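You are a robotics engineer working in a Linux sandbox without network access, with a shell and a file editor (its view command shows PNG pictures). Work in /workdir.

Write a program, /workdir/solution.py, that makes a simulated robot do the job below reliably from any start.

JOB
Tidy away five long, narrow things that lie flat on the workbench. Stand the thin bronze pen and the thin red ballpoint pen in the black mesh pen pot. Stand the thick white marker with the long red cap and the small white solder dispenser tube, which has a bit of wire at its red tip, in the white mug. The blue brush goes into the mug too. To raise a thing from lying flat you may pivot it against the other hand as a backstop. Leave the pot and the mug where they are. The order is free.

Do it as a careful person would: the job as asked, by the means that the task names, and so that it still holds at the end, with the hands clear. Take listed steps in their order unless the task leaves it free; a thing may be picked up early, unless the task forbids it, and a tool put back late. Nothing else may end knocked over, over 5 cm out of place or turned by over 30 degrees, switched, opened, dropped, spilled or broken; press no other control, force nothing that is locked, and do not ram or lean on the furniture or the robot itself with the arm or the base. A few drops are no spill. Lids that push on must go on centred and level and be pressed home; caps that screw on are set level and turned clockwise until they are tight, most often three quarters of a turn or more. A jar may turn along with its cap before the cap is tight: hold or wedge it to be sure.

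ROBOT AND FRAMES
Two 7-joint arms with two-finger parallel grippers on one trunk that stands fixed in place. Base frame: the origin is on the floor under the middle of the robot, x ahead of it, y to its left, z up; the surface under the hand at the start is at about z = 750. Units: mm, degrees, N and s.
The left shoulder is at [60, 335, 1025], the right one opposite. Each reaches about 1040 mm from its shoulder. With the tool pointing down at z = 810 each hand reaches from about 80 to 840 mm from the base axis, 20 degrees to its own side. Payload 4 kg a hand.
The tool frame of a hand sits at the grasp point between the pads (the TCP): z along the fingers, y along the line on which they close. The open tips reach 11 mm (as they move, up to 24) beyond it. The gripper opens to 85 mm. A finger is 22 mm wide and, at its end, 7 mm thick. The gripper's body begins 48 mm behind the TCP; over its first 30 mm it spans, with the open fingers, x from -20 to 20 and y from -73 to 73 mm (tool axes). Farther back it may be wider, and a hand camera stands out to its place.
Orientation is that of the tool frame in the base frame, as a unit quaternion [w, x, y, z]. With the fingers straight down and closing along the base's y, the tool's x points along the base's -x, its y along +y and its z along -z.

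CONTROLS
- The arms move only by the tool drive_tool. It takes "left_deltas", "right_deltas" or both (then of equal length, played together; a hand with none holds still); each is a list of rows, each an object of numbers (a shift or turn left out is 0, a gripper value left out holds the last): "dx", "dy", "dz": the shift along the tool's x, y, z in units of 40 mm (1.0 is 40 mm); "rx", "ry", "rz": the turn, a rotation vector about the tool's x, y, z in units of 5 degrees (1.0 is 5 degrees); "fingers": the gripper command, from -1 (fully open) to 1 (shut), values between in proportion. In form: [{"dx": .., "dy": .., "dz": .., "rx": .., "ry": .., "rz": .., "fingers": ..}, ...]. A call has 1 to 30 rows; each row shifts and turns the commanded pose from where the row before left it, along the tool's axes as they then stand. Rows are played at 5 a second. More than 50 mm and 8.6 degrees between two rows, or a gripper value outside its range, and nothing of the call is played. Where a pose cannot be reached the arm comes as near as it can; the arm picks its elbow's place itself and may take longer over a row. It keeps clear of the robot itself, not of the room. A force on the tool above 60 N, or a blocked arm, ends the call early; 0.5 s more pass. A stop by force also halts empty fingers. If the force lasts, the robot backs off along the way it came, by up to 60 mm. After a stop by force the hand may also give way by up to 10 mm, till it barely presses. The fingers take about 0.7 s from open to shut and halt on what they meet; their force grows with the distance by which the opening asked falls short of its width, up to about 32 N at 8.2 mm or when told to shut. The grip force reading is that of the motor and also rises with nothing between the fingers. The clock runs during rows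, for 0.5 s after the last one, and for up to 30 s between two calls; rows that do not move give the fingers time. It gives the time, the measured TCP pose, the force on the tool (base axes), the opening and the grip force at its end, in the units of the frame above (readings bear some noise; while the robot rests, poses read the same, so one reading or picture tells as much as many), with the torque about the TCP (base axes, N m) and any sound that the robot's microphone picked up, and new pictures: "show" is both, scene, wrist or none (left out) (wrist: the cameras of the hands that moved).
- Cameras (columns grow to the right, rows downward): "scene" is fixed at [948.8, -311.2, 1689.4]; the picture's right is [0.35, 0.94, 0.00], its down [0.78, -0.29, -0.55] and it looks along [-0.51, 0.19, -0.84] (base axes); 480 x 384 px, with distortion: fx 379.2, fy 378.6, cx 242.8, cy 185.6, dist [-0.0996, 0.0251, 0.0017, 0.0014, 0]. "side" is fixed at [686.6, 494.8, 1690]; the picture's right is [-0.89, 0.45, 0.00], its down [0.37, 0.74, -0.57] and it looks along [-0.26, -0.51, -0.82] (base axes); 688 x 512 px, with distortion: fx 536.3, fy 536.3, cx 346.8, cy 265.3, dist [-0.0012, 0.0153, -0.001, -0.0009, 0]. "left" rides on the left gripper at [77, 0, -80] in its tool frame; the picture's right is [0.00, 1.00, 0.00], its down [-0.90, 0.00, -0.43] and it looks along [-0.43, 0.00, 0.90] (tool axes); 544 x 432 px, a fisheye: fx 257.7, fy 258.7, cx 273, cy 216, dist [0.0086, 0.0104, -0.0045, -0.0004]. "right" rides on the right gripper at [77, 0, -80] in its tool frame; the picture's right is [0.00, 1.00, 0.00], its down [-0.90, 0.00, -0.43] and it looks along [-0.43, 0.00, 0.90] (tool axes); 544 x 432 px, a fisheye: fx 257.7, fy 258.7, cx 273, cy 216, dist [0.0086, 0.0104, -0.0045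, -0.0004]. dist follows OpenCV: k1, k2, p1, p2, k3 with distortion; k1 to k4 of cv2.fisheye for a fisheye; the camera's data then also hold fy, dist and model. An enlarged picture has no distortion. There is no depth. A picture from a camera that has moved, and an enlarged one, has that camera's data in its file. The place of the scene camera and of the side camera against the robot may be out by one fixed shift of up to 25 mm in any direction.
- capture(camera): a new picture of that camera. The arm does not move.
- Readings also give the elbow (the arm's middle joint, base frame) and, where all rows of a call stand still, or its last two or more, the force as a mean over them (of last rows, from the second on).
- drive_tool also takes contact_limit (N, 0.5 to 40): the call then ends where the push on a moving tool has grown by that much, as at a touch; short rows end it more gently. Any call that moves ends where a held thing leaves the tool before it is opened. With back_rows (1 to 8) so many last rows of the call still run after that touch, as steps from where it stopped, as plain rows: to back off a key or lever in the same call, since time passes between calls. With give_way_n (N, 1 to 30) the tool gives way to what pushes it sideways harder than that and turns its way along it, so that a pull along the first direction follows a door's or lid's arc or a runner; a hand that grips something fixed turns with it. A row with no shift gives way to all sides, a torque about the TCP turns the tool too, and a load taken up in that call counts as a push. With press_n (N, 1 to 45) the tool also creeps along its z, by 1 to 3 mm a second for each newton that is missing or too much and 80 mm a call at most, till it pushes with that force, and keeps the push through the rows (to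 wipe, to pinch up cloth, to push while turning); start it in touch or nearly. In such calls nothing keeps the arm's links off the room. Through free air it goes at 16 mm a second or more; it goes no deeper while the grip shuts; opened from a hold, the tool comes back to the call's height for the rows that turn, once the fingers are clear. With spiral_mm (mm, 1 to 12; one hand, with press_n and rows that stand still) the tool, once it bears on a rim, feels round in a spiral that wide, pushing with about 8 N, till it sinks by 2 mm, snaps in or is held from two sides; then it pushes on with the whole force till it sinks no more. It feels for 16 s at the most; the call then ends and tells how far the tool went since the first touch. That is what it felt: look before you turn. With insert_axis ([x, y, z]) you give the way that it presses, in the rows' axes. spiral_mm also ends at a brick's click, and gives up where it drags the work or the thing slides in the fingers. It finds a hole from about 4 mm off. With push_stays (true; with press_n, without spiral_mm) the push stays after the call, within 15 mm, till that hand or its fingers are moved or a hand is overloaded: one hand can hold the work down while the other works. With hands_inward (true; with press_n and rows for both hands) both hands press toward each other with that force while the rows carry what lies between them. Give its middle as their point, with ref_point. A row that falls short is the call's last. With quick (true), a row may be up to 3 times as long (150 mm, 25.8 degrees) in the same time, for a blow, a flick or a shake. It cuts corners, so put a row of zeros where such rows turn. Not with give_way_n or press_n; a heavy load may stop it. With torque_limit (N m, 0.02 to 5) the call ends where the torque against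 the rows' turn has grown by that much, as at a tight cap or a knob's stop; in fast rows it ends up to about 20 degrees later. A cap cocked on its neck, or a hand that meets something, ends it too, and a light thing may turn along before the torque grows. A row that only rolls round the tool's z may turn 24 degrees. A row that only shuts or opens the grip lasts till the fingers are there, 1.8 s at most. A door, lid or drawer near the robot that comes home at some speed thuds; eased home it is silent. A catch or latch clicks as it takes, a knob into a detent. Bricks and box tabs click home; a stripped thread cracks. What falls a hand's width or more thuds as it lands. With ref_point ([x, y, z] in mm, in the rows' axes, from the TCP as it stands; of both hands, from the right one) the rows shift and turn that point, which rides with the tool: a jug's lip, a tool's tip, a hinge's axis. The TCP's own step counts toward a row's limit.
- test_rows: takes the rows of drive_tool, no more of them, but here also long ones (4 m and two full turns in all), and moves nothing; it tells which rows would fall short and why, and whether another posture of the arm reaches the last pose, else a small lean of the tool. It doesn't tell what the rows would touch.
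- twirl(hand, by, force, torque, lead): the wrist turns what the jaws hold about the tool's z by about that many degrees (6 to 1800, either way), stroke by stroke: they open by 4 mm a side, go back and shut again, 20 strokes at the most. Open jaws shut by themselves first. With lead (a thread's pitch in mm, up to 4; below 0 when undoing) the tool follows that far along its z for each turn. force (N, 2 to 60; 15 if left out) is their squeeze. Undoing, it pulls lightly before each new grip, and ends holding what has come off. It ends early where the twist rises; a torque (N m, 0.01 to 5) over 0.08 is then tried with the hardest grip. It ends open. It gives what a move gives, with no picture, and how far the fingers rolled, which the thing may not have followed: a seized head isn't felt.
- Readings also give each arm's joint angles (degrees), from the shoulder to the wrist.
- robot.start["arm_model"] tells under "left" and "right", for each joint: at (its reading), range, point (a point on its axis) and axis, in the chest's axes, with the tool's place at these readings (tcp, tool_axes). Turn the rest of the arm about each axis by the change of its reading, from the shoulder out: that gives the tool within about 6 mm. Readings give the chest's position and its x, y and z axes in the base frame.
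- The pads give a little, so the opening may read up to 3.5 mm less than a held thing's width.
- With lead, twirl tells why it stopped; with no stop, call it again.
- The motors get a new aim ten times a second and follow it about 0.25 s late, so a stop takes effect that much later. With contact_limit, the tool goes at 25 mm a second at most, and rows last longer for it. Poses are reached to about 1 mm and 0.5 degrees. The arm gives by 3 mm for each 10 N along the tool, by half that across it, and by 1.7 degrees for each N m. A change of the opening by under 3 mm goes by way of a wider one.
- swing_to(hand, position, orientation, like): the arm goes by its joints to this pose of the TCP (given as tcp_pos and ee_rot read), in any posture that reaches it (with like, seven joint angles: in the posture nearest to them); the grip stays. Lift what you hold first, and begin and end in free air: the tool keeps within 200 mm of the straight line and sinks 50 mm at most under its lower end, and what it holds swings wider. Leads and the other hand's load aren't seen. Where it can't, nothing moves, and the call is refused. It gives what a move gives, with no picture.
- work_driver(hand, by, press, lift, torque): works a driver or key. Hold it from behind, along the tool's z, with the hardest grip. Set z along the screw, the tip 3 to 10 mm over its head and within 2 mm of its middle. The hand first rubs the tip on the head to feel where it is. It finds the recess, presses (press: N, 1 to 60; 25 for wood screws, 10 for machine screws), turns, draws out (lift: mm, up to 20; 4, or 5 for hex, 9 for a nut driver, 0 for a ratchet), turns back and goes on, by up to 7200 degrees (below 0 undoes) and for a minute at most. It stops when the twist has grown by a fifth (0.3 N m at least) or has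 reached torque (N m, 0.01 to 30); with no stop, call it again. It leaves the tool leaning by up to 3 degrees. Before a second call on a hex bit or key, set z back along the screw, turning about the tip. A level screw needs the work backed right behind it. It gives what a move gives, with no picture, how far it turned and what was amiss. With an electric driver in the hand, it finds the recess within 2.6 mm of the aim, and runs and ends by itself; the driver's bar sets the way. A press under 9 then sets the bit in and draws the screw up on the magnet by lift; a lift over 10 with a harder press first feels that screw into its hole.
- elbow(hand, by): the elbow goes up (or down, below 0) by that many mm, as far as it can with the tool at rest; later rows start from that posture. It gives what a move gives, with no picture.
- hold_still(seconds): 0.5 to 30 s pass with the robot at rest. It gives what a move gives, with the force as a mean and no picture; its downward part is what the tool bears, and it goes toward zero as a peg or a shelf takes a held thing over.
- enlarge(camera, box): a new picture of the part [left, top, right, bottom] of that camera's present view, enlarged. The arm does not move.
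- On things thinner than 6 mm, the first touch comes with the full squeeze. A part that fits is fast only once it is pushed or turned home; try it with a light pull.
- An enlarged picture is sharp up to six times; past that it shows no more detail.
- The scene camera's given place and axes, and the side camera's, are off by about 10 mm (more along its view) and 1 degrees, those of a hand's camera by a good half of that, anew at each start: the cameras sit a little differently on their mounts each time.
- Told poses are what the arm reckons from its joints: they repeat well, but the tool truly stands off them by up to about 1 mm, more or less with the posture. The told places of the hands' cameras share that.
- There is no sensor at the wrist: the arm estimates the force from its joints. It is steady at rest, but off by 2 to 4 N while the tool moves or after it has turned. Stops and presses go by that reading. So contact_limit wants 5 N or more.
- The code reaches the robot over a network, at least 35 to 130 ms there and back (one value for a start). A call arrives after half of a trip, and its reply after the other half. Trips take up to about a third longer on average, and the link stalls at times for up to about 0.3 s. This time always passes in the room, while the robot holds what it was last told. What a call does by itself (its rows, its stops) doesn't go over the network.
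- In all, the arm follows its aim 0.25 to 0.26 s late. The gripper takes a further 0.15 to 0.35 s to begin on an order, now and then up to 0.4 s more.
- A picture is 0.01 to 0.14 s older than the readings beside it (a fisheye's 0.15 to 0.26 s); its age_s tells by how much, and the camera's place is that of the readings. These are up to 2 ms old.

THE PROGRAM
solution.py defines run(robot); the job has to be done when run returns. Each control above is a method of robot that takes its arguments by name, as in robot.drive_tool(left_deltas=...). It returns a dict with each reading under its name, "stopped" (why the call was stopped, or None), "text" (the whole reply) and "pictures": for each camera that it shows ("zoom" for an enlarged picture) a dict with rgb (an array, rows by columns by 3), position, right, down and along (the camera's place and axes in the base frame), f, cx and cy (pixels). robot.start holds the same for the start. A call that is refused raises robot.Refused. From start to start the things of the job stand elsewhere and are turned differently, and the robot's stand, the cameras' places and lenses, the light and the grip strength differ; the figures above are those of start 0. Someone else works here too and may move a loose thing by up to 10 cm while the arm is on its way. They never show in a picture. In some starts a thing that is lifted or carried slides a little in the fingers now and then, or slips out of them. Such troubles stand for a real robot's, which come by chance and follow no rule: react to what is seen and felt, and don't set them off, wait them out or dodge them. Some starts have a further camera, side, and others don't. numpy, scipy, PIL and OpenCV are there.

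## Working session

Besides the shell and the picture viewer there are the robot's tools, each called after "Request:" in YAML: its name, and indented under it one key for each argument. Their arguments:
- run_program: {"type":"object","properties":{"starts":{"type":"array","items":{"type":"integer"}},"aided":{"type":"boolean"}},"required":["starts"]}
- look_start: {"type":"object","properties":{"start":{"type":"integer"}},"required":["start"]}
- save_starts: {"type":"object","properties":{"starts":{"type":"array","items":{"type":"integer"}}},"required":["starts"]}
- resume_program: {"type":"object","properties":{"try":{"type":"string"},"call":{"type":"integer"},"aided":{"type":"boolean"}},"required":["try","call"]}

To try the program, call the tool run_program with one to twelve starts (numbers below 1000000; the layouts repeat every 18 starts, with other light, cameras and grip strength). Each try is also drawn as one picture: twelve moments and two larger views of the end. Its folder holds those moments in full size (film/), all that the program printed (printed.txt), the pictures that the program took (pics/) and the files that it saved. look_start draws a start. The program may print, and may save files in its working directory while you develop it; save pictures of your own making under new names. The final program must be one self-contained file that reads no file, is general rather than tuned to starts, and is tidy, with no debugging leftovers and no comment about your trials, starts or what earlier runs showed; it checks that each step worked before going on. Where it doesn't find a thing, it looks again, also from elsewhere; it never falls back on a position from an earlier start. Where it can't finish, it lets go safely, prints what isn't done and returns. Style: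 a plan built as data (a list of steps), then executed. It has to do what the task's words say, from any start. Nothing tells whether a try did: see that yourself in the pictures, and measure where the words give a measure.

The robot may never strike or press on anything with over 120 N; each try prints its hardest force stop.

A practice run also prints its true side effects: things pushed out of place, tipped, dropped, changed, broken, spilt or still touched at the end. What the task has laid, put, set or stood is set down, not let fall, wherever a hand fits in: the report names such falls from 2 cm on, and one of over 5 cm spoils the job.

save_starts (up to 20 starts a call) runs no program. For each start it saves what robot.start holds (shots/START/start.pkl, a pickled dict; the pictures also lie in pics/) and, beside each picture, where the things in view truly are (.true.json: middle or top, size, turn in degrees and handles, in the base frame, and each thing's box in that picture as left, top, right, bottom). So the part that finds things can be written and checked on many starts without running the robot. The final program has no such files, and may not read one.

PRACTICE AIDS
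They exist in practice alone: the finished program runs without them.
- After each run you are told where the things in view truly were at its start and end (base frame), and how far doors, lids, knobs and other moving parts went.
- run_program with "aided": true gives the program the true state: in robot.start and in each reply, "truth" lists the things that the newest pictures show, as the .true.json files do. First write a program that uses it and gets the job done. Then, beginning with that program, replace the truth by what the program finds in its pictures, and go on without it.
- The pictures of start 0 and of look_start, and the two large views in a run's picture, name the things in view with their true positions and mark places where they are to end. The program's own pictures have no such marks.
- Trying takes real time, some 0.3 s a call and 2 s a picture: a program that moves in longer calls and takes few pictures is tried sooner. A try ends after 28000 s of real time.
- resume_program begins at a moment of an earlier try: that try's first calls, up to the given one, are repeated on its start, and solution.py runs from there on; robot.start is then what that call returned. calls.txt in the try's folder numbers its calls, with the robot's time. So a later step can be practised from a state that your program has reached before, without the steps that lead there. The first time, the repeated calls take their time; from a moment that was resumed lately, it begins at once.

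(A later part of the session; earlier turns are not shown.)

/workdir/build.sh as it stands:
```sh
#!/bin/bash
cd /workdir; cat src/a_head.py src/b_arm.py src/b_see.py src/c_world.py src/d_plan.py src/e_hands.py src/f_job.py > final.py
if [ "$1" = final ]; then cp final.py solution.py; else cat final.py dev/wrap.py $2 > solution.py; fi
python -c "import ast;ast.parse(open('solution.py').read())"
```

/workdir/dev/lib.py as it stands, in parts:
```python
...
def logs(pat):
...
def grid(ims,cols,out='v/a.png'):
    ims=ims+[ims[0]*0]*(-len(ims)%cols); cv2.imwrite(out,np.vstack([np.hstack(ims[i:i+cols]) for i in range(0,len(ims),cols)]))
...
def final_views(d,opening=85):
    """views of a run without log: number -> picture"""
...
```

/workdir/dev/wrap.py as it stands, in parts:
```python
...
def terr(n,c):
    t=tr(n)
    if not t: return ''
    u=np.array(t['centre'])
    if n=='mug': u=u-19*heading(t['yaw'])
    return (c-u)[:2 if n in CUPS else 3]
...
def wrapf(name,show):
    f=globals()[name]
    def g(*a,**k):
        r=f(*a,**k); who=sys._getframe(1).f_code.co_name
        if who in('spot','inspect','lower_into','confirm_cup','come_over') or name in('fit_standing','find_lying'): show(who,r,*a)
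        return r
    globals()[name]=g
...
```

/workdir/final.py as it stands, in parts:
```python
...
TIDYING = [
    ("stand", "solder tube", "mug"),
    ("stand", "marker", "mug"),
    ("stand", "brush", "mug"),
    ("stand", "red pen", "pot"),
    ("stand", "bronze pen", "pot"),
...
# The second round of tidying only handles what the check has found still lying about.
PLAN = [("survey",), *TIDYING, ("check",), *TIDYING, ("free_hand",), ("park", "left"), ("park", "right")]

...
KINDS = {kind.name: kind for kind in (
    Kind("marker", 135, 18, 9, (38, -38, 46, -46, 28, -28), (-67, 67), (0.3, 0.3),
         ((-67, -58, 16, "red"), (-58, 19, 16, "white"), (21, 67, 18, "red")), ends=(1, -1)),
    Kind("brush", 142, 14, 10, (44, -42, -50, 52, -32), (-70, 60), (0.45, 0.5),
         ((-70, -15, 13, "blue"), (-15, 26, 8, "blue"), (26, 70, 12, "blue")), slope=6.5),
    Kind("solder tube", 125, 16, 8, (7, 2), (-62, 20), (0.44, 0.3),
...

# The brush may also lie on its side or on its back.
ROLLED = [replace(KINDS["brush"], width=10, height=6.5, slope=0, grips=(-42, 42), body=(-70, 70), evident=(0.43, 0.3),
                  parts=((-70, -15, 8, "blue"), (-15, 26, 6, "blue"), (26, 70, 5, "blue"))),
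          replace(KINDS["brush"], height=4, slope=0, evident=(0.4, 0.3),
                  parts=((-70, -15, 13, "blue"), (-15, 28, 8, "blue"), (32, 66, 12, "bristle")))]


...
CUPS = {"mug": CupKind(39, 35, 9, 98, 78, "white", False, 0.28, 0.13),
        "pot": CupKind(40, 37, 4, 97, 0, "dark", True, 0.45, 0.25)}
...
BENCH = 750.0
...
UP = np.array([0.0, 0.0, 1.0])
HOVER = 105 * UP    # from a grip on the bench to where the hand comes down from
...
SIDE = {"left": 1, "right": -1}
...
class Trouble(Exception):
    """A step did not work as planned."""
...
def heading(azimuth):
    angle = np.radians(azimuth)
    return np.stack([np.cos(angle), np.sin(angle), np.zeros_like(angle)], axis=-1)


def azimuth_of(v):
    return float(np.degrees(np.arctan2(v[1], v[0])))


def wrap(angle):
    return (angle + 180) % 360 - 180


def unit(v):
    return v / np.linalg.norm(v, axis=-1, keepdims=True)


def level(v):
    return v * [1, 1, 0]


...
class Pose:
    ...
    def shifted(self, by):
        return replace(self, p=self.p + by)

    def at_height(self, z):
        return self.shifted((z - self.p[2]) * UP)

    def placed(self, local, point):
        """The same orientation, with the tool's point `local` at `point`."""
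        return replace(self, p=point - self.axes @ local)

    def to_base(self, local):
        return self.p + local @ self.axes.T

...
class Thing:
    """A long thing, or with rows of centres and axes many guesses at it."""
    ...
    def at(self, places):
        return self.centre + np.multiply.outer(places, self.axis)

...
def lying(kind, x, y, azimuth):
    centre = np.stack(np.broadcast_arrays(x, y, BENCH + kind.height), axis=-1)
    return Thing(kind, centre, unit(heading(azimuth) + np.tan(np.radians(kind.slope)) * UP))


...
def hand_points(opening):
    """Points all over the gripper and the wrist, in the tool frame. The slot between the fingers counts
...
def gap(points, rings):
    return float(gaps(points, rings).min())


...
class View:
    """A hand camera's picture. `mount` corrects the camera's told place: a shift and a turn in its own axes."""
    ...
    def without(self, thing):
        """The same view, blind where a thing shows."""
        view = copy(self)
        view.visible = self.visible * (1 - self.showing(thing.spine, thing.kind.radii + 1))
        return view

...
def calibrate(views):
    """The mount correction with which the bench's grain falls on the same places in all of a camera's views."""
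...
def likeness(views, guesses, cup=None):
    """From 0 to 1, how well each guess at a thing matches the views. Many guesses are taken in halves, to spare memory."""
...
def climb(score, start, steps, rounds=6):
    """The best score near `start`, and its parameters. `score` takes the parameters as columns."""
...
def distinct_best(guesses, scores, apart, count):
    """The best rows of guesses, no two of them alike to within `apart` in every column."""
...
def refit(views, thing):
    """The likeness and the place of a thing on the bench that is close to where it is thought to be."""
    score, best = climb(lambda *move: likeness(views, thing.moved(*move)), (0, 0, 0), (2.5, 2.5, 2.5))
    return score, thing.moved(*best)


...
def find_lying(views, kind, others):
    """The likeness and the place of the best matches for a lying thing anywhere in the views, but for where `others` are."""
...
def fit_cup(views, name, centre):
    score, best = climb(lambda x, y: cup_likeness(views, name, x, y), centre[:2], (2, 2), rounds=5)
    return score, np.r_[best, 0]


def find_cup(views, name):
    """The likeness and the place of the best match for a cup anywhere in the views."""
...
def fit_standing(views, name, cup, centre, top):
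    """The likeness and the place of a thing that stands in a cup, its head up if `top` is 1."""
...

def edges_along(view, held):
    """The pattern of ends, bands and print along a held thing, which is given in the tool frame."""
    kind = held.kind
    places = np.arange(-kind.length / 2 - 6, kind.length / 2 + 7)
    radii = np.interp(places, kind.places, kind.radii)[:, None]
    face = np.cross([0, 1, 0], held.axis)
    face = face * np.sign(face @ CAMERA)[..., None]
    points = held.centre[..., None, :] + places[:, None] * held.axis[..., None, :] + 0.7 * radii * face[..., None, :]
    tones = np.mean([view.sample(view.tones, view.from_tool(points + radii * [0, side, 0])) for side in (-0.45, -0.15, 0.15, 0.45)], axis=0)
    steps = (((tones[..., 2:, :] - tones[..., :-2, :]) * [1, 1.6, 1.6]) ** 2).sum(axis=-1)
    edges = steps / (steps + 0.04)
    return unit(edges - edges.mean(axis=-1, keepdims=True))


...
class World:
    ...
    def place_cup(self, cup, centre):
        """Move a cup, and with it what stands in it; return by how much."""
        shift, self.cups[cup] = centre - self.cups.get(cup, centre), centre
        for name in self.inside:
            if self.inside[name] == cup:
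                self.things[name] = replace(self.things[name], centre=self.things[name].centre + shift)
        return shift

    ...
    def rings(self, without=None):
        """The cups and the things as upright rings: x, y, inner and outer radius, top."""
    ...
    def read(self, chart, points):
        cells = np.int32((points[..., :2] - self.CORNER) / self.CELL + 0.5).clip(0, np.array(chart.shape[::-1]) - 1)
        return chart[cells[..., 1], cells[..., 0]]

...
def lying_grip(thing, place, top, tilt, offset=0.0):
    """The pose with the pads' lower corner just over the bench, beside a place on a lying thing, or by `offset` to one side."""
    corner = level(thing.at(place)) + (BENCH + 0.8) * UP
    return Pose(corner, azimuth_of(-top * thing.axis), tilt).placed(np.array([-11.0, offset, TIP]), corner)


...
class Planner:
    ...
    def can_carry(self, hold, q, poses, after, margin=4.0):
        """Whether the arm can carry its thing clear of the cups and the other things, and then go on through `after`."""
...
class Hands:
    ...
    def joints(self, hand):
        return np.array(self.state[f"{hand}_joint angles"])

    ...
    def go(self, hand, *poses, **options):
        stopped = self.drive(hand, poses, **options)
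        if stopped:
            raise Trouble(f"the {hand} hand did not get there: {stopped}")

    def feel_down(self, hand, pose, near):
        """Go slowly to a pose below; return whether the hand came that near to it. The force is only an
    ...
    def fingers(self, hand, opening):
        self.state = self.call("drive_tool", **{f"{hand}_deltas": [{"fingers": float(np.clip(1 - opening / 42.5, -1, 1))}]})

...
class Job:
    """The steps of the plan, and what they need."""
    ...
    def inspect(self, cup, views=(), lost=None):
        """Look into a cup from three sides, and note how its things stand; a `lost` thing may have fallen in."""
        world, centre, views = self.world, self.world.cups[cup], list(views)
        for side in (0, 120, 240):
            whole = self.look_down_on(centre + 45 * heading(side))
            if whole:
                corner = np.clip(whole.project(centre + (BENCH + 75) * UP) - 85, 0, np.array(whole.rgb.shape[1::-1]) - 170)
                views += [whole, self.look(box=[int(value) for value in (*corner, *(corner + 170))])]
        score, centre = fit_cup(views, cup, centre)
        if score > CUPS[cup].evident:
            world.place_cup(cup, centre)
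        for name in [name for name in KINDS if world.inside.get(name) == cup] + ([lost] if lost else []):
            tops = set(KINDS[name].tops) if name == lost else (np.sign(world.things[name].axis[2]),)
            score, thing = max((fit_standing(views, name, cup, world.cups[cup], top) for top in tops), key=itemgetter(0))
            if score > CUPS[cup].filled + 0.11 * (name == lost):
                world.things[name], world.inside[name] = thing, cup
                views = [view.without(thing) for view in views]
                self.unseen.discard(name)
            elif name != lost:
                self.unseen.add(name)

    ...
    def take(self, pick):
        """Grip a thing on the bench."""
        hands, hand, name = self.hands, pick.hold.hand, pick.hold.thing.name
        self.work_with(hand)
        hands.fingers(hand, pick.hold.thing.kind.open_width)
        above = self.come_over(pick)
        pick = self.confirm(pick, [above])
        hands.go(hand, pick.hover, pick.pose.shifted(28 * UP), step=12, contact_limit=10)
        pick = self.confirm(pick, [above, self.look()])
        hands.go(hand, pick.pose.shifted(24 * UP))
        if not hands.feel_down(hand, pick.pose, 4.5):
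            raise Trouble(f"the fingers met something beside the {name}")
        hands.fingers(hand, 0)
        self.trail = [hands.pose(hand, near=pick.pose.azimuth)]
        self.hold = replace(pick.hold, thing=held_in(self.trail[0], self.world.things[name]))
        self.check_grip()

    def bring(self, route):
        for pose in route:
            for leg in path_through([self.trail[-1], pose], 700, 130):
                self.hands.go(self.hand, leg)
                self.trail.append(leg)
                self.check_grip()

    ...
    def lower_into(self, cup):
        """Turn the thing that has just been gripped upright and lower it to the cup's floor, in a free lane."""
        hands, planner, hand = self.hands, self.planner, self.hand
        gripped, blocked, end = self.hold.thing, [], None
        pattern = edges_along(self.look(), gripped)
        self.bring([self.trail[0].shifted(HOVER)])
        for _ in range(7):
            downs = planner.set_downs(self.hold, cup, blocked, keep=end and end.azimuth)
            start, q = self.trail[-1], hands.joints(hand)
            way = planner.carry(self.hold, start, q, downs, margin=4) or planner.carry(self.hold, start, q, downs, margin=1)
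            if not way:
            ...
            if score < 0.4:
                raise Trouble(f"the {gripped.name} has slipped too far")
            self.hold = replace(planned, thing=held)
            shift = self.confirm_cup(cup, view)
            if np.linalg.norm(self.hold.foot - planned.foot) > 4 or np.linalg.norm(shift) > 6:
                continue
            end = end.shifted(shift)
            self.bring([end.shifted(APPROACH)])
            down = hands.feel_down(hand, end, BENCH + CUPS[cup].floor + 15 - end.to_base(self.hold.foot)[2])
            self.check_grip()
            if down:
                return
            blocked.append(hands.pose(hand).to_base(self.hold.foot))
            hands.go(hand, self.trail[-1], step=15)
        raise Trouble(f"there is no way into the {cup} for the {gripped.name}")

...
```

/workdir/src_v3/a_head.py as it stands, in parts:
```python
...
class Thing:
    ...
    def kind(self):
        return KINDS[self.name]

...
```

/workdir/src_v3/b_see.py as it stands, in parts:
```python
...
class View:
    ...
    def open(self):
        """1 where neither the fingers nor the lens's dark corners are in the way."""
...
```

Request:
resume_program:
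  try: "runs/025_start167"
  call: 267
  aided: true

```text
start 167: the program ran to its end; ended at 558 s after 4 calls; force stops 0; side effects: brush is still touched; marker is still touched; picture: runs/027_start167/film.png
truly, at the start (base frame, mm): bronze pen middle [713.0, -430.0, 755.0], turned -43.0 degrees; pen pot middle [512.0, 45.0, 799.0], turned 70.0 degrees; pen middle [381.0, 18.0, 755.0], turned -33.0 degrees; antistatic brush middle [533.0, 269.0, 756.0], turned -4.0 degrees; mug middle [488.0, -119.0, 799.0], turned -1.0 degrees; marker pen middle [387.0, 300.0, 759.0], turned -79.0 degrees; solder wire dispenser middle [498.0, 140.0, 758.0], turned -90.0 degrees; red hook-up wire middle [518.0, -286.0, 784.0]; blue hook-up wire middle [513.0, -284.0, 782.0]; black hook-up wire middle [520.0, -287.0, 781.0]; orange hook-up wire middle [525.0, -288.0, 778.0]; leather desk pad middle [524.0, -138.0, 751.0], turned -179.0 degrees; teal hook-up wire middle [528.0, -289.0, 775.0]; black test probe middle [460.0, -267.0, 756.0], turned -85.0 degrees; debug adapter middle [566.0, -213.0, 766.0], turned 180.0 degrees; ribbon cable middle [564.0, -237.0, 766.0], turned to -0.0 degrees (shut 0.0, open 80.0)
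truly, at the end (base frame, mm): bronze pen middle [713.0, -430.0, 755.0], turned -43.0 degrees; pen pot middle [512.0, 45.0, 799.0], turned 70.0 degrees; pen middle [381.0, 18.0, 755.0], turned -33.0 degrees; antistatic brush middle [459.0, -103.0, 830.0], turned 160.0 degrees; mug middle [488.0, -119.0, 799.0], turned -1.0 degrees; marker pen middle [450.0, -117.0, 824.0], turned 135.0 degrees; solder wire dispenser middle [491.0, -108.0, 820.0], turned -45.0 degrees; leather desk pad middle [524.0, -138.0, 751.0], turned -179.0 degrees; debug adapter middle [566.0, -213.0, 766.0], turned -180.0 degrees; ribbon cable middle [564.0, -237.0, 766.0], turned to 0.1 degrees (shut 0.0, open 80.0); black test probe middle [460.0, -267.0, 756.0], turned -85.0 degrees; blue hook-up wire middle [513.0, -284.0, 782.0]; ribbon cable middle [564.0, -254.0, 768.0], turned to 0.1 degrees (shut 0.0, open 80.0); red hook-up wire middle [518.0, -286.0, 784.0]; black hook-up wire middle [520.0, -287.0, 781.0]; red test probe middle [431.0, -280.0, 756.0], turned -87.0 degrees
truly, parts that move: ribbon cable turns from 0 (shut) to 80 (open) degrees: -0 at the start, -0 to -0 on the way, 0 at the end; needle point one turns from 0 (shut) to -6 (open) degrees: 0.2 at the start, 0.2 to 0.2 on the way, 0.2 at the end; needle point two turns from 0 (shut) to -6 (open) degrees: 0.2 at the start, 0.2 to 0.2 on the way, 0.2 at the end; needle post one turns from 0 (shut) to 9 (open) degrees: 0 at the start, 0 to 0 on the way, 0 at the end; ribbon cable turns from 0 (shut) to 80 (open) degrees: 0.1 at the start, 0.1 to 0.2 on the way, 0.2 at the end; ribbon cable turns from 0 (shut) to 80 (open) degrees: -0.1 at the start, -0.1 to -0.1 on the way, -0.1 at the end; ribbon cable turns from 0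 (shut) to 80 (open) degrees: -0.2 at the start, -0.2 to -0.2 on the way, -0.2 at the end; ribbon cable turns from 0 (shut) to 80 (open) degrees: -0 at the start, -0 to 0.1 on the way, 0.1 at the end
t_tcp_pos: [280.0, -599.8, 1100.2]
right_ee_rot: [-0.001, 0.966, 0.26, 0.001]
right_wrist_force: [2.4, 1.1, 0.7]
right_ft_torque: [-0.48, 0.7, 0.59]
right_opening: 85.3
right_grasp_force: 0.1
right_joint angles: [-28.0, 4.6, 25.6, 92.1, -2.1, 83.8, 83.8]
right_elbow: [89.1, -352.0, 1444.1]
left joints allow a turn about the tool's z of: [260.0, -100.0]
chest position: [0.1, 0.1, 1024.9]
chest axes: [[1.0, 0.0, 0.0], [0.0, 1.0, 0.0], [0.0, 0.0, 1.0]]
stopped in row 3 (left hand): the force on the tool changed by as much as was asked; the commanded pose now lies on the row's line, as far 
left {'name': 'antistatic brush', 'centre': [459.0, -103.0, 830.0], 'size': [142.0, 15.0, 20.0], 'yaw': 160.0, 'tilt': 92, 'foot_top_z': [759.0, 902.0]}
left {'name': 'mug', 'centre': [488.0, -119.0, 799.0], 'size': [116.0, 78.0, 95.0], 'yaw': -1.0, 'tilt': 0, 'foot_top_z': [752.0, 847.0], 'handles': [[542.0, -119.0, 807.0]]}
left {'name': 'marker pen', 'centre': [450.0, -117.0, 824.0], 'size': [135.0, 20.0, 18.0], 'yaw': 135.0, 'tilt': 88, 'foot_top_z': [757.0, 892.0]}
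left {'name': 'solder wire dispenser', 'centre': [491.0, -108.0, 820.0], 'size': [16.0, 16.0, 125.0], 'yaw': -45.0, 'tilt': 158, 'foot_top_z': [758.0, 882.0]}
side {'name': 'antistatic brush', 'centre': [459.0, -103.0, 830.0], 'size': [142.0, 15.0, 20.0], 'yaw': 160.0, 'tilt': 92, 'foot_top_z': [759.0, 902.0]}
side {'name': 'mug', 'centre': [488.0, -119.0, 799.0], 'size': [116.0, 78.0, 95.0], 'yaw': -1.0, 'tilt': 0, 'foot_top_z': [752.0, 847.0], 'handles': [[542.0, -119.0, 807.0]]}
side {'name': 'marker pen', 'centre': [450.0, -117.0, 824.0], 'size': [135.0, 20.0, 18.0], 'yaw': 135.0, 'tilt': 88, 'foot_top_z': [757.0, 892.0]}
side {'name': 'solder wire dispenser', 'centre': [491.0, -108.0, 820.0], 'size': [16.0, 16.0, 125.0], 'yaw': -45.0, 'tilt': 158, 'foot_top_z': [758.0, 882.0]}
scene {'name': 'antistatic brush', 'centre': [459.0, -103.0, 830.0], 'size': [142.0, 15.0, 20.0], 'yaw': 160.0, 'tilt': 92, 'foot_top_z': [759.0, 902.0]}
scene {'name': 'mug', 'centre': [488.0, -119.0, 799.0], 'size': [116.0, 78.0, 95.0], 'yaw': -1.0, 'tilt': 0, 'foot_top_z': [752.0, 847.0], 'handles': [[542.0, -119.0, 807.0]]}
scene {'name': 'marker pen', 'centre': [450.0, -117.0, 824.0], 'size': [135.0, 20.0, 18.0], 'yaw': 135.0, 'tilt': 88, 'foot_top_z': [757.0, 892.0]}
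scene {'name': 'solder wire dispenser', 'centre': [491.0, -108.0, 820.0], 'size': [16.0, 16.0, 125.0], 'yaw': -45.0, 'tilt': 158, 'foot_top_z': [758.0, 882.0]}
```

```bash
cd /workdir; ./build.sh final; md5sum solution.py solution_v7.py; head -c 1500 runs/027_start167/printed.txt; ls runs/027_start167/pics
```

```text
38205d4702c57555177e69b8aa430f82  solution.py
38205d4702c57555177e69b8aa430f82  solution_v7.py
t: 557.5
left_tcp_pos: [458.7, -88.5, 903.4]
left_ee_rot: [0.272, 0.573, 0.745, -0.208]
left_wrist_force: [0.3, 0.5, 0.9]
left_ft_torque: [-0.14, -0.01, -0.15]
left_opening: 13.6
left_grasp_force: 33.8
left_joint angles: [80.2, 65.1, 89.7, 111.7, -105.3, 92.2, -72.8]
left_elbow: [137.1, -46.9, 1196.0]
right_tcp_pos: [280.0, -599.8, 1100.2]
right_ee_rot: [-0.001, 0.966, 0.26, 0.001]
right_wrist_force: [2.4, 1.1, 0.7]
right_ft_torque: [-0.48, 0.7, 0.59]
right_opening: 85.3
right_grasp_force: 0.1
right_joint angles: [-28.0, 4.6, 25.6, 92.1, -2.1, 83.8, 83.8]
right_elbow: [89.1, -352.0, 1444.1]
left joints allow a turn about the tool's z of: [260.0, -100.0]
chest position: [0.1, 0.1, 1024.9]
chest axes: [[1.0, 0.0, 0.0], [0.0, 1.0, 0.0], [0.0, 0.0, 1.0]]
stopped in row 3 (left hand): the force on the tool changed by as much as was asked; the commanded pose now lies on the row's line, as far 
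left {'name': 'antistatic brush', 'centre': [459.0, -103.0, 830.0], 'size': [142.0, 15.0, 20.0], 'yaw': 160.0, 'tilt': 92, 'foot_top_z': [759.0, 902.0]}
left {'name': 'mug', 'centre': [488.0, -119.0, 799.0], 'size': [116.0, 78.0, 95.0], 'yaw': -1.0, 'tilt': 0, 'foot_top_z': [752.0, 847.0], 'handles': [[542.0, -119.0, 807.0]]}
left {'name': 'marker pen', 'centre': [450.0, -117.0, 824.0], 'size': [135.0, 20.0, 18.0], 'yaw': 135.0, 'tilt': 88, 'foot_top_z': [757.0, 892.0]}
left {'name': 'solder wire dispenser', 'centre': [491.0, -108.0, 820.0], 'size': [16.0, 16.0, 125.0], 'yaw': -45.0, 'tilt': 308_left.json
308_left.png
309_side.json
309_side.png
310_scene.json
310_scene.png
311_zoom.json
311_zoom.png
```

```bash
cd /workdir; cat dev/drop.py; cat > dev/t72.py <<'E'
exec(open('dev/lib.py').read())
P=final_views('runs/025_start167')
ML,MR=pickle.load(open('v/m167.pkl','rb'))
def V(n,op=85): 
    p=dict(P[n],opening=op); return View(p,ML if p['cam']=='left' else MR)
tour=[V(n) for n in (244,247,252,255,261,264,268)]
B=[KINDS['brush']]+ROLLED
for k in B:
    for s,t in find_lying(tour,k,[])[:1]:
        print(k.height,round(s,2),t.centre,round(azimuth_of(t.axis)))
        vs=[V(277,32),V(280,32)]
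        for m in (1,2):
            s2,t2=refit(vs[:m],refit(vs[:m],t)[1]); print('   ',round(s2,2),t2.centre,round(azimuth_of(t2.axis))); t=t2
        s2,t2=refit([V(285,13)],refit([V(285,13)],t)[1]); print('   shut',round(s2,2),t2.centre,round(azimuth_of(t2.axis)))
grid([P[n]['rgb'][...,::-1].copy() for n in (247,277,280,285)],4)
E
export OMP_NUM_THREADS=1; timeout 400 python dev/t72.py
```

```text
# practice only: lose every thing once at a random point of a carry, to exercise the recovery
_bring=Job.bring; DROPPED=set()
def bring(s,route):
    n=s.hold.thing.name; rng=TR.setdefault('rng',np.random.default_rng(int(abs(s.hands.robot.start['left_tcp_pos'][0])*10)))
    path=path_through([s.trail[-1],*route],10,3)
    if n not in DROPPED and len(path)>22:
        DROPPED.add(n); k=int(rng.uniform(.1,1)*len(path)); s.hands.go(s.hand,*path[:k:3],path[k-1]); print(T(),'TESTDROP',n,s.hold.seen_from(path[k-1]).centre,round(path[k-1].tilt))
        s.hands.fingers(s.hand,40); s.hands.fingers(s.hand,0); s.check_grip()
    _bring(s,route)
Job.bring=bring
10 0.31 [ 415.7 -401.3  760. ] 87
    0.07 [ 390.9 -426.2  760. ] 80
    0.07 [ 366. -451.  760.] 79
   shut 0.09 [ 383.1 -432.5  760. ] 94
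6.5 0.54 [552.9 306.4 756.5] -70
    0.6 [556.3 296.3 756.5] -69
    0.6 [556.9 299.1 756.5] -71
   shut 0.48 [559.4 295.2 756.5] -72
4 0.53 [564.7 274.6 754. ] -69
    0.55 [565.1 272.5 754. ] -68
    0.63 [564.6 273.9 754. ] -68
   shut 0.55 [567.3 269.3 754. ] -70
```

View /workdir/v/a.png

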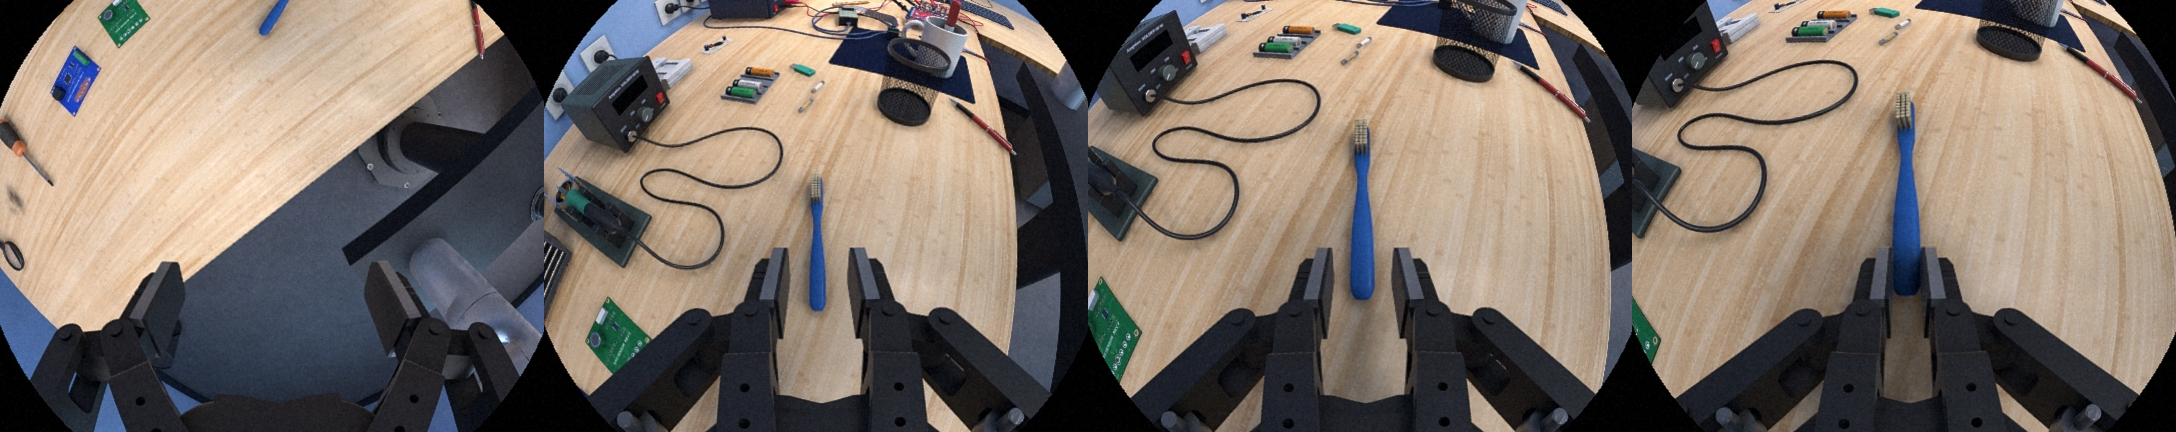

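```bash
cd /workdir; cat > dev/t73.py <<'E'
exec(open('dev/lib.py').read())
out=[]
for name,L in logs('runs/0[12]*'):
    i=0
    while i<len(L):
        if L[i]['tag']!='tour': i+=1; continue
        j=i
        while j<len(L) and L[j]['tag']=='tour': j+=1
        S=L[i:j][:7]; i=j
        T=[t for e in S for t in e['truth'] if t['name']=='antistatic brush']
        if T and T[0]['centre'][2]<775 and T[0]['tilt']>30:
            k=j
            close=[e for e in L[j:j+4] if e['tag']=='confirm' and e['name']=='brush']
            print(name,j,T[0]['centre'],T[0]['yaw'],T[0]['tilt'],len(close),flush=True)
            out.append((name,T[0],[(e['pic'],e['view'].mount) for e in S],[(e['pic'],e['view'].mount) for e in close]))
pickle.dump(out,open('v/rolled.pkl','wb'))
E
export OMP_NUM_THREADS=1; ls runs/*/log.pkl | wc -l; timeout 400 python dev/t73.py
```

```text
46
012_start2 70 [498.0, 74.0, 756.0] 80.0 84 0
012_start2 91 [498.0, 74.0, 756.0] 80.0 84 0
012_start2 116 [498.0, 74.0, 756.0] 80.0 84 0
012_start2 151 [498.0, 74.0, 756.0] 80.0 84 0
012_start6 68 [407.0, -45.0, 757.0] -155.0 84 0
012_start6 88 [407.0, -45.0, 757.0] -155.0 84 0
012_start6 113 [407.0, -45.0, 757.0] -155.0 84 0
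012_start6 148 [407.0, -45.0, 757.0] -155.0 84 0
014_start43 39 [542.0, 428.0, 756.0] 92.0 84 2
019_start131 56 [550.0, 280.0, 756.0] -89.0 84 2
020_start129 50 [545.0, 234.0, 756.0] 42.0 84 3
026_start167 46 [495.0, 278.0, 756.0] 136.0 84 2
026_start167 55 [500.0, 283.0, 756.0] 137.0 84 2
026_start167 64 [504.0, 286.0, 756.0] 137.0 84 2
```

```bash
cd /workdir; cat > dev/t74.py <<'E'
exec(open('dev/lib.py').read())
D=pickle.load(open('v/rolled.pkl','rb')); D=[D[i] for i in (0,4,8,9,10,11,13)]
P=final_views('runs/025_start167'); ML,MR=pickle.load(open('v/m167.pkl','rb'))
def V(n,op=85): return dict(P[n],opening=op),ML if P[n]['cam']=='left' else MR
D.append(('back167',{'centre':[563,277,754]},[V(n) for n in (244,247,252,255,261,264,268)],[V(277,32),V(280,32)]))
for name,T,S,C in D:
    S=[View(*s) for s in S]; C=[View(*c) for c in C]; print(name,T['centre'])
    for k in ROLLED:
        F=[f for f in find_lying(S,k,[]) if np.linalg.norm(f[1].centre-T['centre'])<70]
        for s,t in F[:1]:
            line=f"   {k.height} {s:.2f} {(t.centre-T['centre'])[:2]} {azimuth_of(t.axis):.0f}"
            for m in range(1,min(2,len(C))+1):
                t=refit(C[:m],refit(C[:m],t)[1])[1]; line+=f" | {likeness(C[m-1:m],t):.2f} {(t.centre-T['centre'])[:2]}"
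            print(line,flush=True)
E
export OMP_NUM_THREADS=1; timeout 500 python dev/t74.py
```

```text
012_start2 [498.0, 74.0, 756.0]
   6.5 0.48 [-5.8 -2.3] 80
012_start6 [407.0, -45.0, 757.0]
   6.5 0.34 [1.9 6.2] -155
014_start43 [542.0, 428.0, 756.0]
   6.5 0.58 [ 5.  -2.8] 92 | 0.77 [ 5.1 -1.9] | 0.78 [ 5.1 -2.2]
019_start131 [550.0, 280.0, 756.0]
   6.5 0.34 [6.3 9.7] -89 | 0.77 [5.  2.9] | 0.78 [5.  2.9]
020_start129 [545.0, 234.0, 756.0]
   6.5 0.51 [-7.9  0.7] 41 | 0.77 [-5.1  3.1] | 0.77 [-5.1  3.1]
026_start167 [495.0, 278.0, 756.0]
   6.5 0.72 [5.6 1.9] 135 | 0.77 [3.5 3.1] | 0.79 [2.9 3.6]
026_start167 [504.0, 286.0, 756.0]
   6.5 0.74 [5.3 2.7] 137 | 0.77 [3.3 3.6] | 0.79 [2.4 4.4]
back167 [563, 277, 754]
   6.5 0.54 [-10.1  29.4] -70 | 0.60 [-6.7 19.3] | 0.54 [-6.1 22.1]
   4 0.53 [ 1.7 -2.4] -69 | 0.55 [ 2.1 -4.5] | 0.62 [ 1.6 -3.1]
```

```bash
cd /workdir; cat > dev/t75.py <<'E'
exec(open('dev/lib.py').read())
D=pickle.load(open('v/rolled.pkl','rb')); D=[D[i] for i in (0,4,8,9,10,11,13)]
for name,T,S,C in D:
    S=[View(*s) for s in S]
    print(name,[(round(s,2),t.centre[:2]) for s,t in find_lying(S,ROLLED[1],[])[:2]],flush=True)
E
export OMP_NUM_THREADS=1; timeout 500 python dev/t75.py & 
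cat > dev/t76.py <<'E'
exec(open('dev/lib.py').read())
P=final_views('runs/025_start167'); ML,MR=pickle.load(open('v/m167.pkl','rb'))
def V(n,op=85): return View(dict(P[n],opening=op),ML if P[n]['cam']=='left' else MR)
def fit_across(views, kind, cup, centre):
    rim = centre + (BENCH + CUPS[cup].rim + kind.height) * UP
    def across(along, aside, azimuth, rise=0, slope=0):
        axis = unit(heading(azimuth) + np.tan(np.radians(kind.slope + slope))[..., None] * UP)
        return Thing(kind, rim + along[..., None] * axis + aside[..., None] * heading(azimuth + 90) + np.multiply.outer(rise, UP), axis)
    score=lambda *g: likeness(views, across(*g))
    guesses = np.array(list(product(np.arange(-30, 31.0, 15), np.arange(-33, 34.0, 3), np.arange(0, 360, 4.0),[0],[0])))
    t0=time.time(); s=score(*guesses.T); 
    value, best = max((climb(score, guess, (8, 2, 2.5, 3, 3)) for guess in distinct_best(guesses, s, (20,9,12,1,1), 3)), key=itemgetter(0))
    print('      ',round(s.max(),2),best,round(time.time()-t0,1))
    return value, across(*best)
for ns in ((402,403,406,407,411,412),(651,652,655,656,659,660)):
  views=[V(n) for n in ns]
  s,c=fit_cup(views,'mug',np.array([469.,-119,0])); print(s,c)
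  for top in (1,-1): s,t=fit_standing(views,'brush','mug',c,top); print('standing',round(s,2),t.centre)
  for k in [KINDS['brush']]+ROLLED+[KINDS['marker'],KINDS['solder tube']]:
    s,t=fit_across(views,k,'mug',c); print('across',k.name,k.height,round(s,2),t.centre,t.axis*100,flush=True)
E
timeout 500 python dev/t76.py; wait
```

```text
012_start2 [(0.34, array([ 640.7, -184.4])), (0.26, array([ 626.2, -166.4]))]
012_start6 [(0.22, array([752.7, 576.3])), (0.22, array([716.7, 609.6]))]
0.6534282972182415 [ 469.  -117.8    0. ]
standing 0.47 [ 458.1 -117.   818.5]
standing 0.44 [ 458.7 -117.5  818.6]
       0.2 [  0.3  -0.8 190.1  -2.3  -5.1] 3.3
across brush 10 0.3 [ 468.6 -117.1  855.7] [-98.4 -17.5   2.4]
014_start43 [(0.27, array([ 366.5, -386.1])), (0.26, array([702.5, 586.4]))]
       0.46 [-20.1   0.9  10.1   2.   -1. ] 2.6
across brush 6.5 0.86 [ 449.  -120.4  856.9] [98.4 17.6 -1.8]
019_start131 [(0.26, array([ 637.5, -187.4])), (0.21, array([727.4, 571. ]))]
       0.19 [-18.9   5.6  17.6   3.7   3.3] 3.0
across brush 4 0.27 [ 449.3 -118.1  854.6] [95.1 30.2  5.7]
       0.17 [ -7.    0.  155.9   1.1   6.2] 3.1
across marker 9 0.19 [ 475.4 -120.6  857.4] [-90.7  40.7  10.8]
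020_start129 [(0.28, array([ 590. , -184.5])), (0.22, array([703.5, 577. ]))]
       0.24 [ 23.7 -30.6 182.8  -7.4  -2.1] 2.1
across solder tube 8 0.32 [443.8 -88.4 847.7] [-99.8  -4.9  -3.7]
026_start167 [(0.24, array([ 638.6, -185.7])), (0.22, array([739.3, 596.6]))]
026_start167 [(0.23, array([ 638.3, -185.4])), (0.23, array([734.8, 580.3]))]
0.6604552634182451 [ 468.3 -116.7    0. ]
standing 0.47 [ 457.4 -116.6  818.9]
standing 0.44 [ 456.9 -116.8  820.4]
       0.19 [  1.8  -0.4 190.   -4.3  -5.5] 2.8
across brush 10 0.33 [ 466.5 -116.6  853.8] [-98.5 -17.4   1.8]
       0.54 [-17.8   0.9  10.5  -0.2   0.6] 2.4
across brush 6.5 0.89 [ 450.7 -119.   854.1] [98.3 18.3  1. ]
       0.21 [-21.2   0.6  10.1   2.    2.3] 2.4
across brush 4 0.3 [ 447.3 -119.9  853.2] [98.4 17.6  4. ]
       0.16 [-14.3   1.7 154.3  -4.4   1.9] 2.3
across marker 9 0.19 [ 480.5 -124.4  852.1] [-90.   43.4   3.2]
       0.22 [  8.   28.7 209.6  -7.    7.4] 1.8
across solder tube 8 0.28 [ 475.6 -145.6  850. ] [-86.3 -48.9  13. ]
```

```bash
cd /workdir; for d in 014_start43 019_start131 020_start129; do echo $d; grep -A6 'TAKE brush' runs/$d/printed.txt | grep -e TAKE -e grip -e Trying -e held | cut -c1-110; done; cat > dev/t77.py <<'E'
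exec(open('dev/lib.py').read())
def fit_across(views, kind, cup, centre):
    rim = centre + (BENCH + CUPS[cup].rim + kind.height) * UP
    def across(along, aside, azimuth, rise=0, slope=0):
        axis = unit(heading(azimuth) + np.tan(np.radians(kind.slope + slope))[..., None] * UP)
        return Thing(kind, rim + along[..., None] * axis + aside[..., None] * heading(azimuth + 90) + np.multiply.outer(rise, UP), axis)
    score=lambda *g: likeness(views, across(*g))
    guesses = np.array(list(product(np.arange(-30, 31.0, 15), np.arange(-33, 34.0, 3), np.arange(0, 360, 4.0),[0],[0])))
    s=score(*guesses.T); 
    value, best = max((climb(score, guess, (8, 2, 2.5, 3, 3)) for guess in distinct_best(guesses, s, (20,9,12,1,1), 3)), key=itemgetter(0))
    return value, across(*best)
for d in sorted(glob.glob(sys.argv[1]))[::2]:
    P=final_views(d); N=sorted(P)
    first={h:[n for n in N if P[n]['cam']==h][:3+(h=='left')] for h in SIDE}
    Z=[n for n in N if P[n]['zoom']][-6:]; h=P[Z[0]]['cam']; M=calibrate([View(P[n],np.zeros(6)) for n in first[h]])
    line=d[5:]
    for cup,zs,kinds in (('mug',Z[:3],[KINDS['brush']]+ROLLED+[KINDS['marker'],KINDS['solder tube']]),('pot',Z[3:],[KINDS['red pen'],KINDS['bronze pen']])):
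        views=[View(dict(P[n],opening=20),M) for z in zs for n in (N[N.index(z)-1],z)]
        s,c=find_cup(views[::2],cup)
        line+=f' | {cup} {s:.2f}:'
        for k in kinds:
            s,t=fit_across(views,k,cup,c); line+=f' {s:.2f}({np.degrees(np.arcsin(t.axis[2])):.0f})'
    print(line,flush=True)
E
export OMP_NUM_THREADS=1; timeout 500 python dev/t77.py 'runs/024_*' & timeout 500 python dev/t77.py 'runs/025_*'; wait
```

```text
014_start43
[208] call 108 TAKE brush left place -42 off 0 top -1 tilt 52 az 77 cost 3
   grip 13.7 z 774.5
Trying again: the brush is not in the fingers
[304] call 157 TAKE brush left place -42 off 0 top -1 tilt 52 az 92 cost 0
   grip 8.5 z 774.5
   held 0.82 slide 0 turn -0.0 open 8.5 [ 4.9 -0.5 -0.5]
019_start131
[371] call 183 TAKE brush left place 3 top 1 tilt 0 az 176 cost 0
   grip 11.5 z 775.2
[415] call 202 TAKE brush left place 44 top 1 tilt 44 az 90 cost 3
Trying again: the brush is not where it was
[489] call 246 TAKE brush left place -42 top -1 tilt 52 az -89 cost 0
   grip 8.0 z 774.5
   held 0.89 slide 0 turn 0.0 open 8.0 [-0.3 -5.2  3.5]
020_start129
[314] call 153 TAKE brush left place 44 top 1 tilt 44 az -108 cost 3
   grip 12.4 z 776.0
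Trying again: the brush is not in the fingers
[400] call 198 TAKE brush left place -42 top -1 tilt 44 az 41 cost 3
   grip 8.1 z 776.0
   held 0.87 slide 1 turn -0.7 open 8.1 [-4.2  2.   1.1]
025_start156 | mug 0.61: 0.26(13) 0.22(4) 0.24(-7) 0.22(7) 0.33(7) | pot 0.70: 0.14(5) 0.18(-7)
024_start144 | mug 0.61: 0.22(14) 0.21(7) 0.21(-4) 0.11(-4) 0.18(5) | pot 0.73: 0.16(2) 0.22(-7)
024_start146 | mug 0.62: 0.13(10) 0.19(-5) 0.18(-6) 0.14(-7) 0.26(6) | pot 0.66: 0.12(-1) 0.20(-0)
025_start158 | mug 0.63: 0.18(10) 0.21(7) 0.18(1) 0.18(6) 0.27(7) | pot 0.68: 0.12(6) 0.22(-6)
024_start148 | mug 0.49: 0.14(12) 0.22(-3) 0.18(4) 0.14(7) 0.21(7) | pot 0.67: 0.13(-3) 0.21(3)
025_start160 | mug 0.59: 0.25(7) 0.23(3) 0.24(-2) 0.14(7) 0.27(7) | pot 0.70: 0.14(5) 0.21(-1)
024_start150 | mug 0.74: 0.13(9) 0.23(-4) 0.14(-5) 0.13(1) 0.31(6) | pot 0.68: 0.14(-0) 0.20(2)
025_start162 | mug 0.61: 0.06(11) 0.06(5) 0.08(6) 0.13(-5) 0.23(2) | pot 0.64: 0.18(1) 0.24(6)
024_start152 | mug 0.59: 0.27(14) 0.27(-7) 0.25(3) 0.21(4) 0.29(3) | pot 0.61: 0.18(-4) 0.19(-7)
025_start164 | mug 0.62: 0.11(14) 0.09(3) 0.14(7) 0.14(-4) 0.22(-5) | pot 0.72: 0.21(-7) 0.17(4)
024_start154 | mug 0.74: 0.19(10) 0.17(0) 0.18(2) 0.16(5) 0.32(7) | pot 0.69: 0.17(-7) 0.09(4)
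025_start166 | mug 0.57: 0.11(12) 0.10(-0) 0.12(0) 0.20(3) 0.20(-0) | pot 0.64: 0.13(-0) 0.22(-4)
```

```bash
cd /workdir; cat dev/sub.py; cat > dev/e8.py <<'E'
import sys,glob; sys.path.insert(0,'dev')
def sub(a,b):
    F=[f for f in glob.glob('src/*.py') if a in open(f).read()]; assert len(F)==1,(F,a)
    s=open(F[0]).read(); assert s.count(a)==1; open(F[0],'w').write(s.replace(a,b))
sub('''# The brush may also lie on its side or on its back.
ROLLED = [replace(KINDS["brush"], width=10, height=6.5, slope=0, grips=(-42, 42), body=(-70, 70), evident=(0.43, 0.3),
                  parts=((-70, -15, 8, "blue"), (-15, 26, 6, "blue"), (26, 70, 5, "blue"))),
          replace(KINDS["brush"], height=4, slope=0, evident=(0.4, 0.3),
                  parts=((-70, -15, 13, "blue"), (-15, 28, 8, "blue"), (32, 66, 12, "bristle")))]
''','''# The brush may also lie on its back, or on its side, where the bristles are in the way of a grip at its head.
# The back comes first, as the blue part of it could pass for a whole brush on its side.
ROLLED = [replace(KINDS["brush"], height=4, slope=0, evident=(0.4, 0.3),
                  parts=((-70, -15, 13, "blue"), (-15, 28, 8, "blue"), (32, 66, 12, "bristle"))),
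          replace(KINDS["brush"], width=10, height=6.5, slope=0, grips=(-42, -50), body=(-70, 12), evident=(0.43, 0.3),
                  parts=((-70, -15, 8, "blue"), (-15, 26, 6, "blue"), (26, 70, 5, "blue")))]
''')
sub('''def edges_along(view, held):''','''def fit_across(views, kind, cup, centre):
    """The likeness and the place of a thing that lies across a cup's rim."""
    middle = centre + (BENCH + CUPS[cup].rim + kind.height) * UP

    def across(along, aside, azimuth, rise, slope):
        axis = unit(heading(azimuth) + np.tan(np.radians(kind.slope + slope))[..., None] * UP)
        return Thing(kind, middle + along[..., None] * axis + aside[..., None] * heading(azimuth + 90) + rise[..., None] * UP, axis)

    def score(*guess):
        return likeness(views, across(*guess))

    guesses = np.array(list(product(range(-30, 31, 15), range(-33, 34, 3), range(0, 360, 4), [0], [0])), float)
    guesses = distinct_best(guesses, score(*guesses.T), (20, 9, 12, 1, 1), 3)
    value, best = max((climb(score, guess, (8, 2, 2.5, 3, 3)) for guess in guesses), key=itemgetter(0))
    return value, across(*best)


def edges_along(view, held):''')
sub('''    """The pose with the pads' lower corner just over the bench, beside a place on a lying thing, or by `offset` to one side."""
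    corner = level(thing.at(place)) + (BENCH + 0.8) * UP
''','''    """The pose with the pads' lower corner beside a place on a lying thing, or by `offset` to one side:
    just over the bench, or a little under a thing that lies across a rim."""
    depth = thing.kind.height + place * np.sin(np.radians(thing.kind.slope)) + (4 if thing.centre[2] > BENCH + 40 else -0.8)
    corner = thing.at(place) - depth * UP
''')
sub('''        """Look into a cup from three sides, and note how its things stand; a `lost` thing may have fallen in."""''',
'''        """Look into a cup from three sides, and note how its things stand; a `lost` thing may have fallen in or onto it."""''')
sub('''            world.place_cup(cup, centre)
        for name in [name for''','''            world.place_cup(cup, centre)
        if lost:
            kinds = [kind for kind in (KINDS[lost], *ROLLED) if kind.name == lost]
            score, thing = max((fit_across(views, kind, cup, world.cups[cup]) for kind in kinds), key=itemgetter(0))
            if score > 0.42:
                world.things[lost], lost = thing, None
                views = [view.without(thing) for view in views]
        for name in [name for''')
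sub('''        """Turn the thing that has just been gripped upright and lower it to the cup's floor, in a free lane."""''',
'''        """Turn the thing that has just been gripped upright and lower it to the cup's floor, in a free lane.
        Where lane after lane ends a little early, the thing reaches farther than it is thought to."""''')
sub('''            down = hands.feel_down(hand, end, BENCH + CUPS[cup].floor + 15 - end.to_base(self.hold.foot)[2])
''','''            deep_enough = BENCH + CUPS[cup].floor + 15 + 8 * min(len(blocked), 2)
            down = hands.feel_down(hand, end, deep_enough - end.to_base(self.hold.foot)[2])
''')
sub('''        """Grip a thing on the bench."""''','''        """Grip a thing where it is."""''')
E
python dev/e8.py
cat > dev/rim.py <<'E'
# practice only: lay some things across the rim once, to exercise the recovery
_li=Job.lower_into; DONE=set()
wrapf('fit_across',lambda w,r,v,k,*a:print(f'   across {k.name} h{k.height} {r[0]:.2f} slope {np.degrees(np.arcsin(r[1].axis[2])):.0f}',terr(k.name,r[1].centre)))
_fa=fit_across
def fit_across(v,k,*a):
    r=_fa(v,k,*a); print(f'   across {k.name} h{k.height} {r[0]:.2f} slope {np.degrees(np.arcsin(r[1].axis[2])):.0f}',terr(k.name,r[1].centre)); return r
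def li(s,cup):
    h=s.hold; n=h.thing.name; k=h.thing.kind
    if n in DONE or n not in TR['rim']: return _li(s,cup)
    DONE.add(n); rng=np.random.default_rng(int(abs(s.hands.robot.start['left_tcp_pos'][0])*10)); R=s.world.rings(without=n); Ro=np.array([r for r in R if r[2]<-100 and r[4]>BENCH+95]+[R[0]])
    s.bring([s.trail[0].shifted(HOVER)]); start=s.trail[-1]; q=s.hands.joints(s.hand); t0=s.world.things[n]
    for _ in range(3000):
        az=rng.uniform(-180,180); u=lying(k,0.,0.,az); c=s.world.cups[cup]+heading(az)*(h.top*rng.uniform(5,18))+heading(az+90)*rng.uniform(-20,20)+(BENCH+CUPS[cup].rim+k.height+1)*UP
        spot=Thing(k,c,u.axis)
        if gap(spot.spine,Ro)<k.width/2+4: continue
        pose=replace(s.trail[0],azimuth=s.trail[0].azimuth+wrap(az-azimuth_of(t0.axis))).placed(h.thing.centre,c)
        if gap(pose.to_base(hand_points(k.open_width)),R)<2: continue
        poses=[start,start.at_height(pose.p[2]+90),pose.shifted(90*UP)]
        if s.planner.can_carry(h,q,poses,[pose,pose.shifted(HOVER)]): break
    else: print('NO TEST',n); return _li(s,cup)
    s.bring(poses[1:]); s.hands.feel_down(s.hand,pose,4.5); s.hands.fingers(s.hand,k.open_width); s.hold=None; s.hands.go(s.hand,pose.shifted(HOVER))
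    print(T(),'TESTRIM',n,c,round(az)); raise Trouble('test')
Job.lower_into=li
_run2=run
def run(robot):
    mug=int(abs(robot.start['left_tcp_pos'][0])*10)%3>0
    TR['rim']=['marker','brush'] if mug else ['red pen','bronze pen']
    PLAN[:]=[('survey',)]+(TIDYING[:3] if mug else TIDYING[3:])+[('free_hand',)]
    _run2(robot)
E
sed -i '/^wrapf/d' dev/rim.py
python - <<'E'
import pickle,glob
for i in range(18):
    try: s=pickle.load(open(f'/workdir/shots/{i}/start.pkl','rb')); print(i,int(abs(s['left_tcp_pos'][0])*10)%3,end='; ')
    except Exception as e: print(i,'-',end='; ')
E
./build.sh dev dev/rim.py
```

```text
def sub(f,a,b):
    f='/workdir/'+(f if '/' in f else 'src/'+f); s=open(f).read(); assert s.count(a)==1,(f,a,s.count(a)); open(f,'w').write(s.replace(a,b))
def between(f,a,b,new):
    f='/workdir/'+(f if '/' in f else 'src/'+f); s=open(f).read(); assert s.count(a)==1,(f,a,s.count(a)); i=s.index(a); j=s.index(b,i+1) if b else len(s); open(f,'w').write(s[:i]+new+s[j:])
0 2; 1 0; 2 1; 3 2; 4 0; 5 2; 6 2; 7 1; 8 0; 9 0; 10 1; 11 0; 12 1; 13 0; 14 1; 15 1; 16 1; 17 0; 
```

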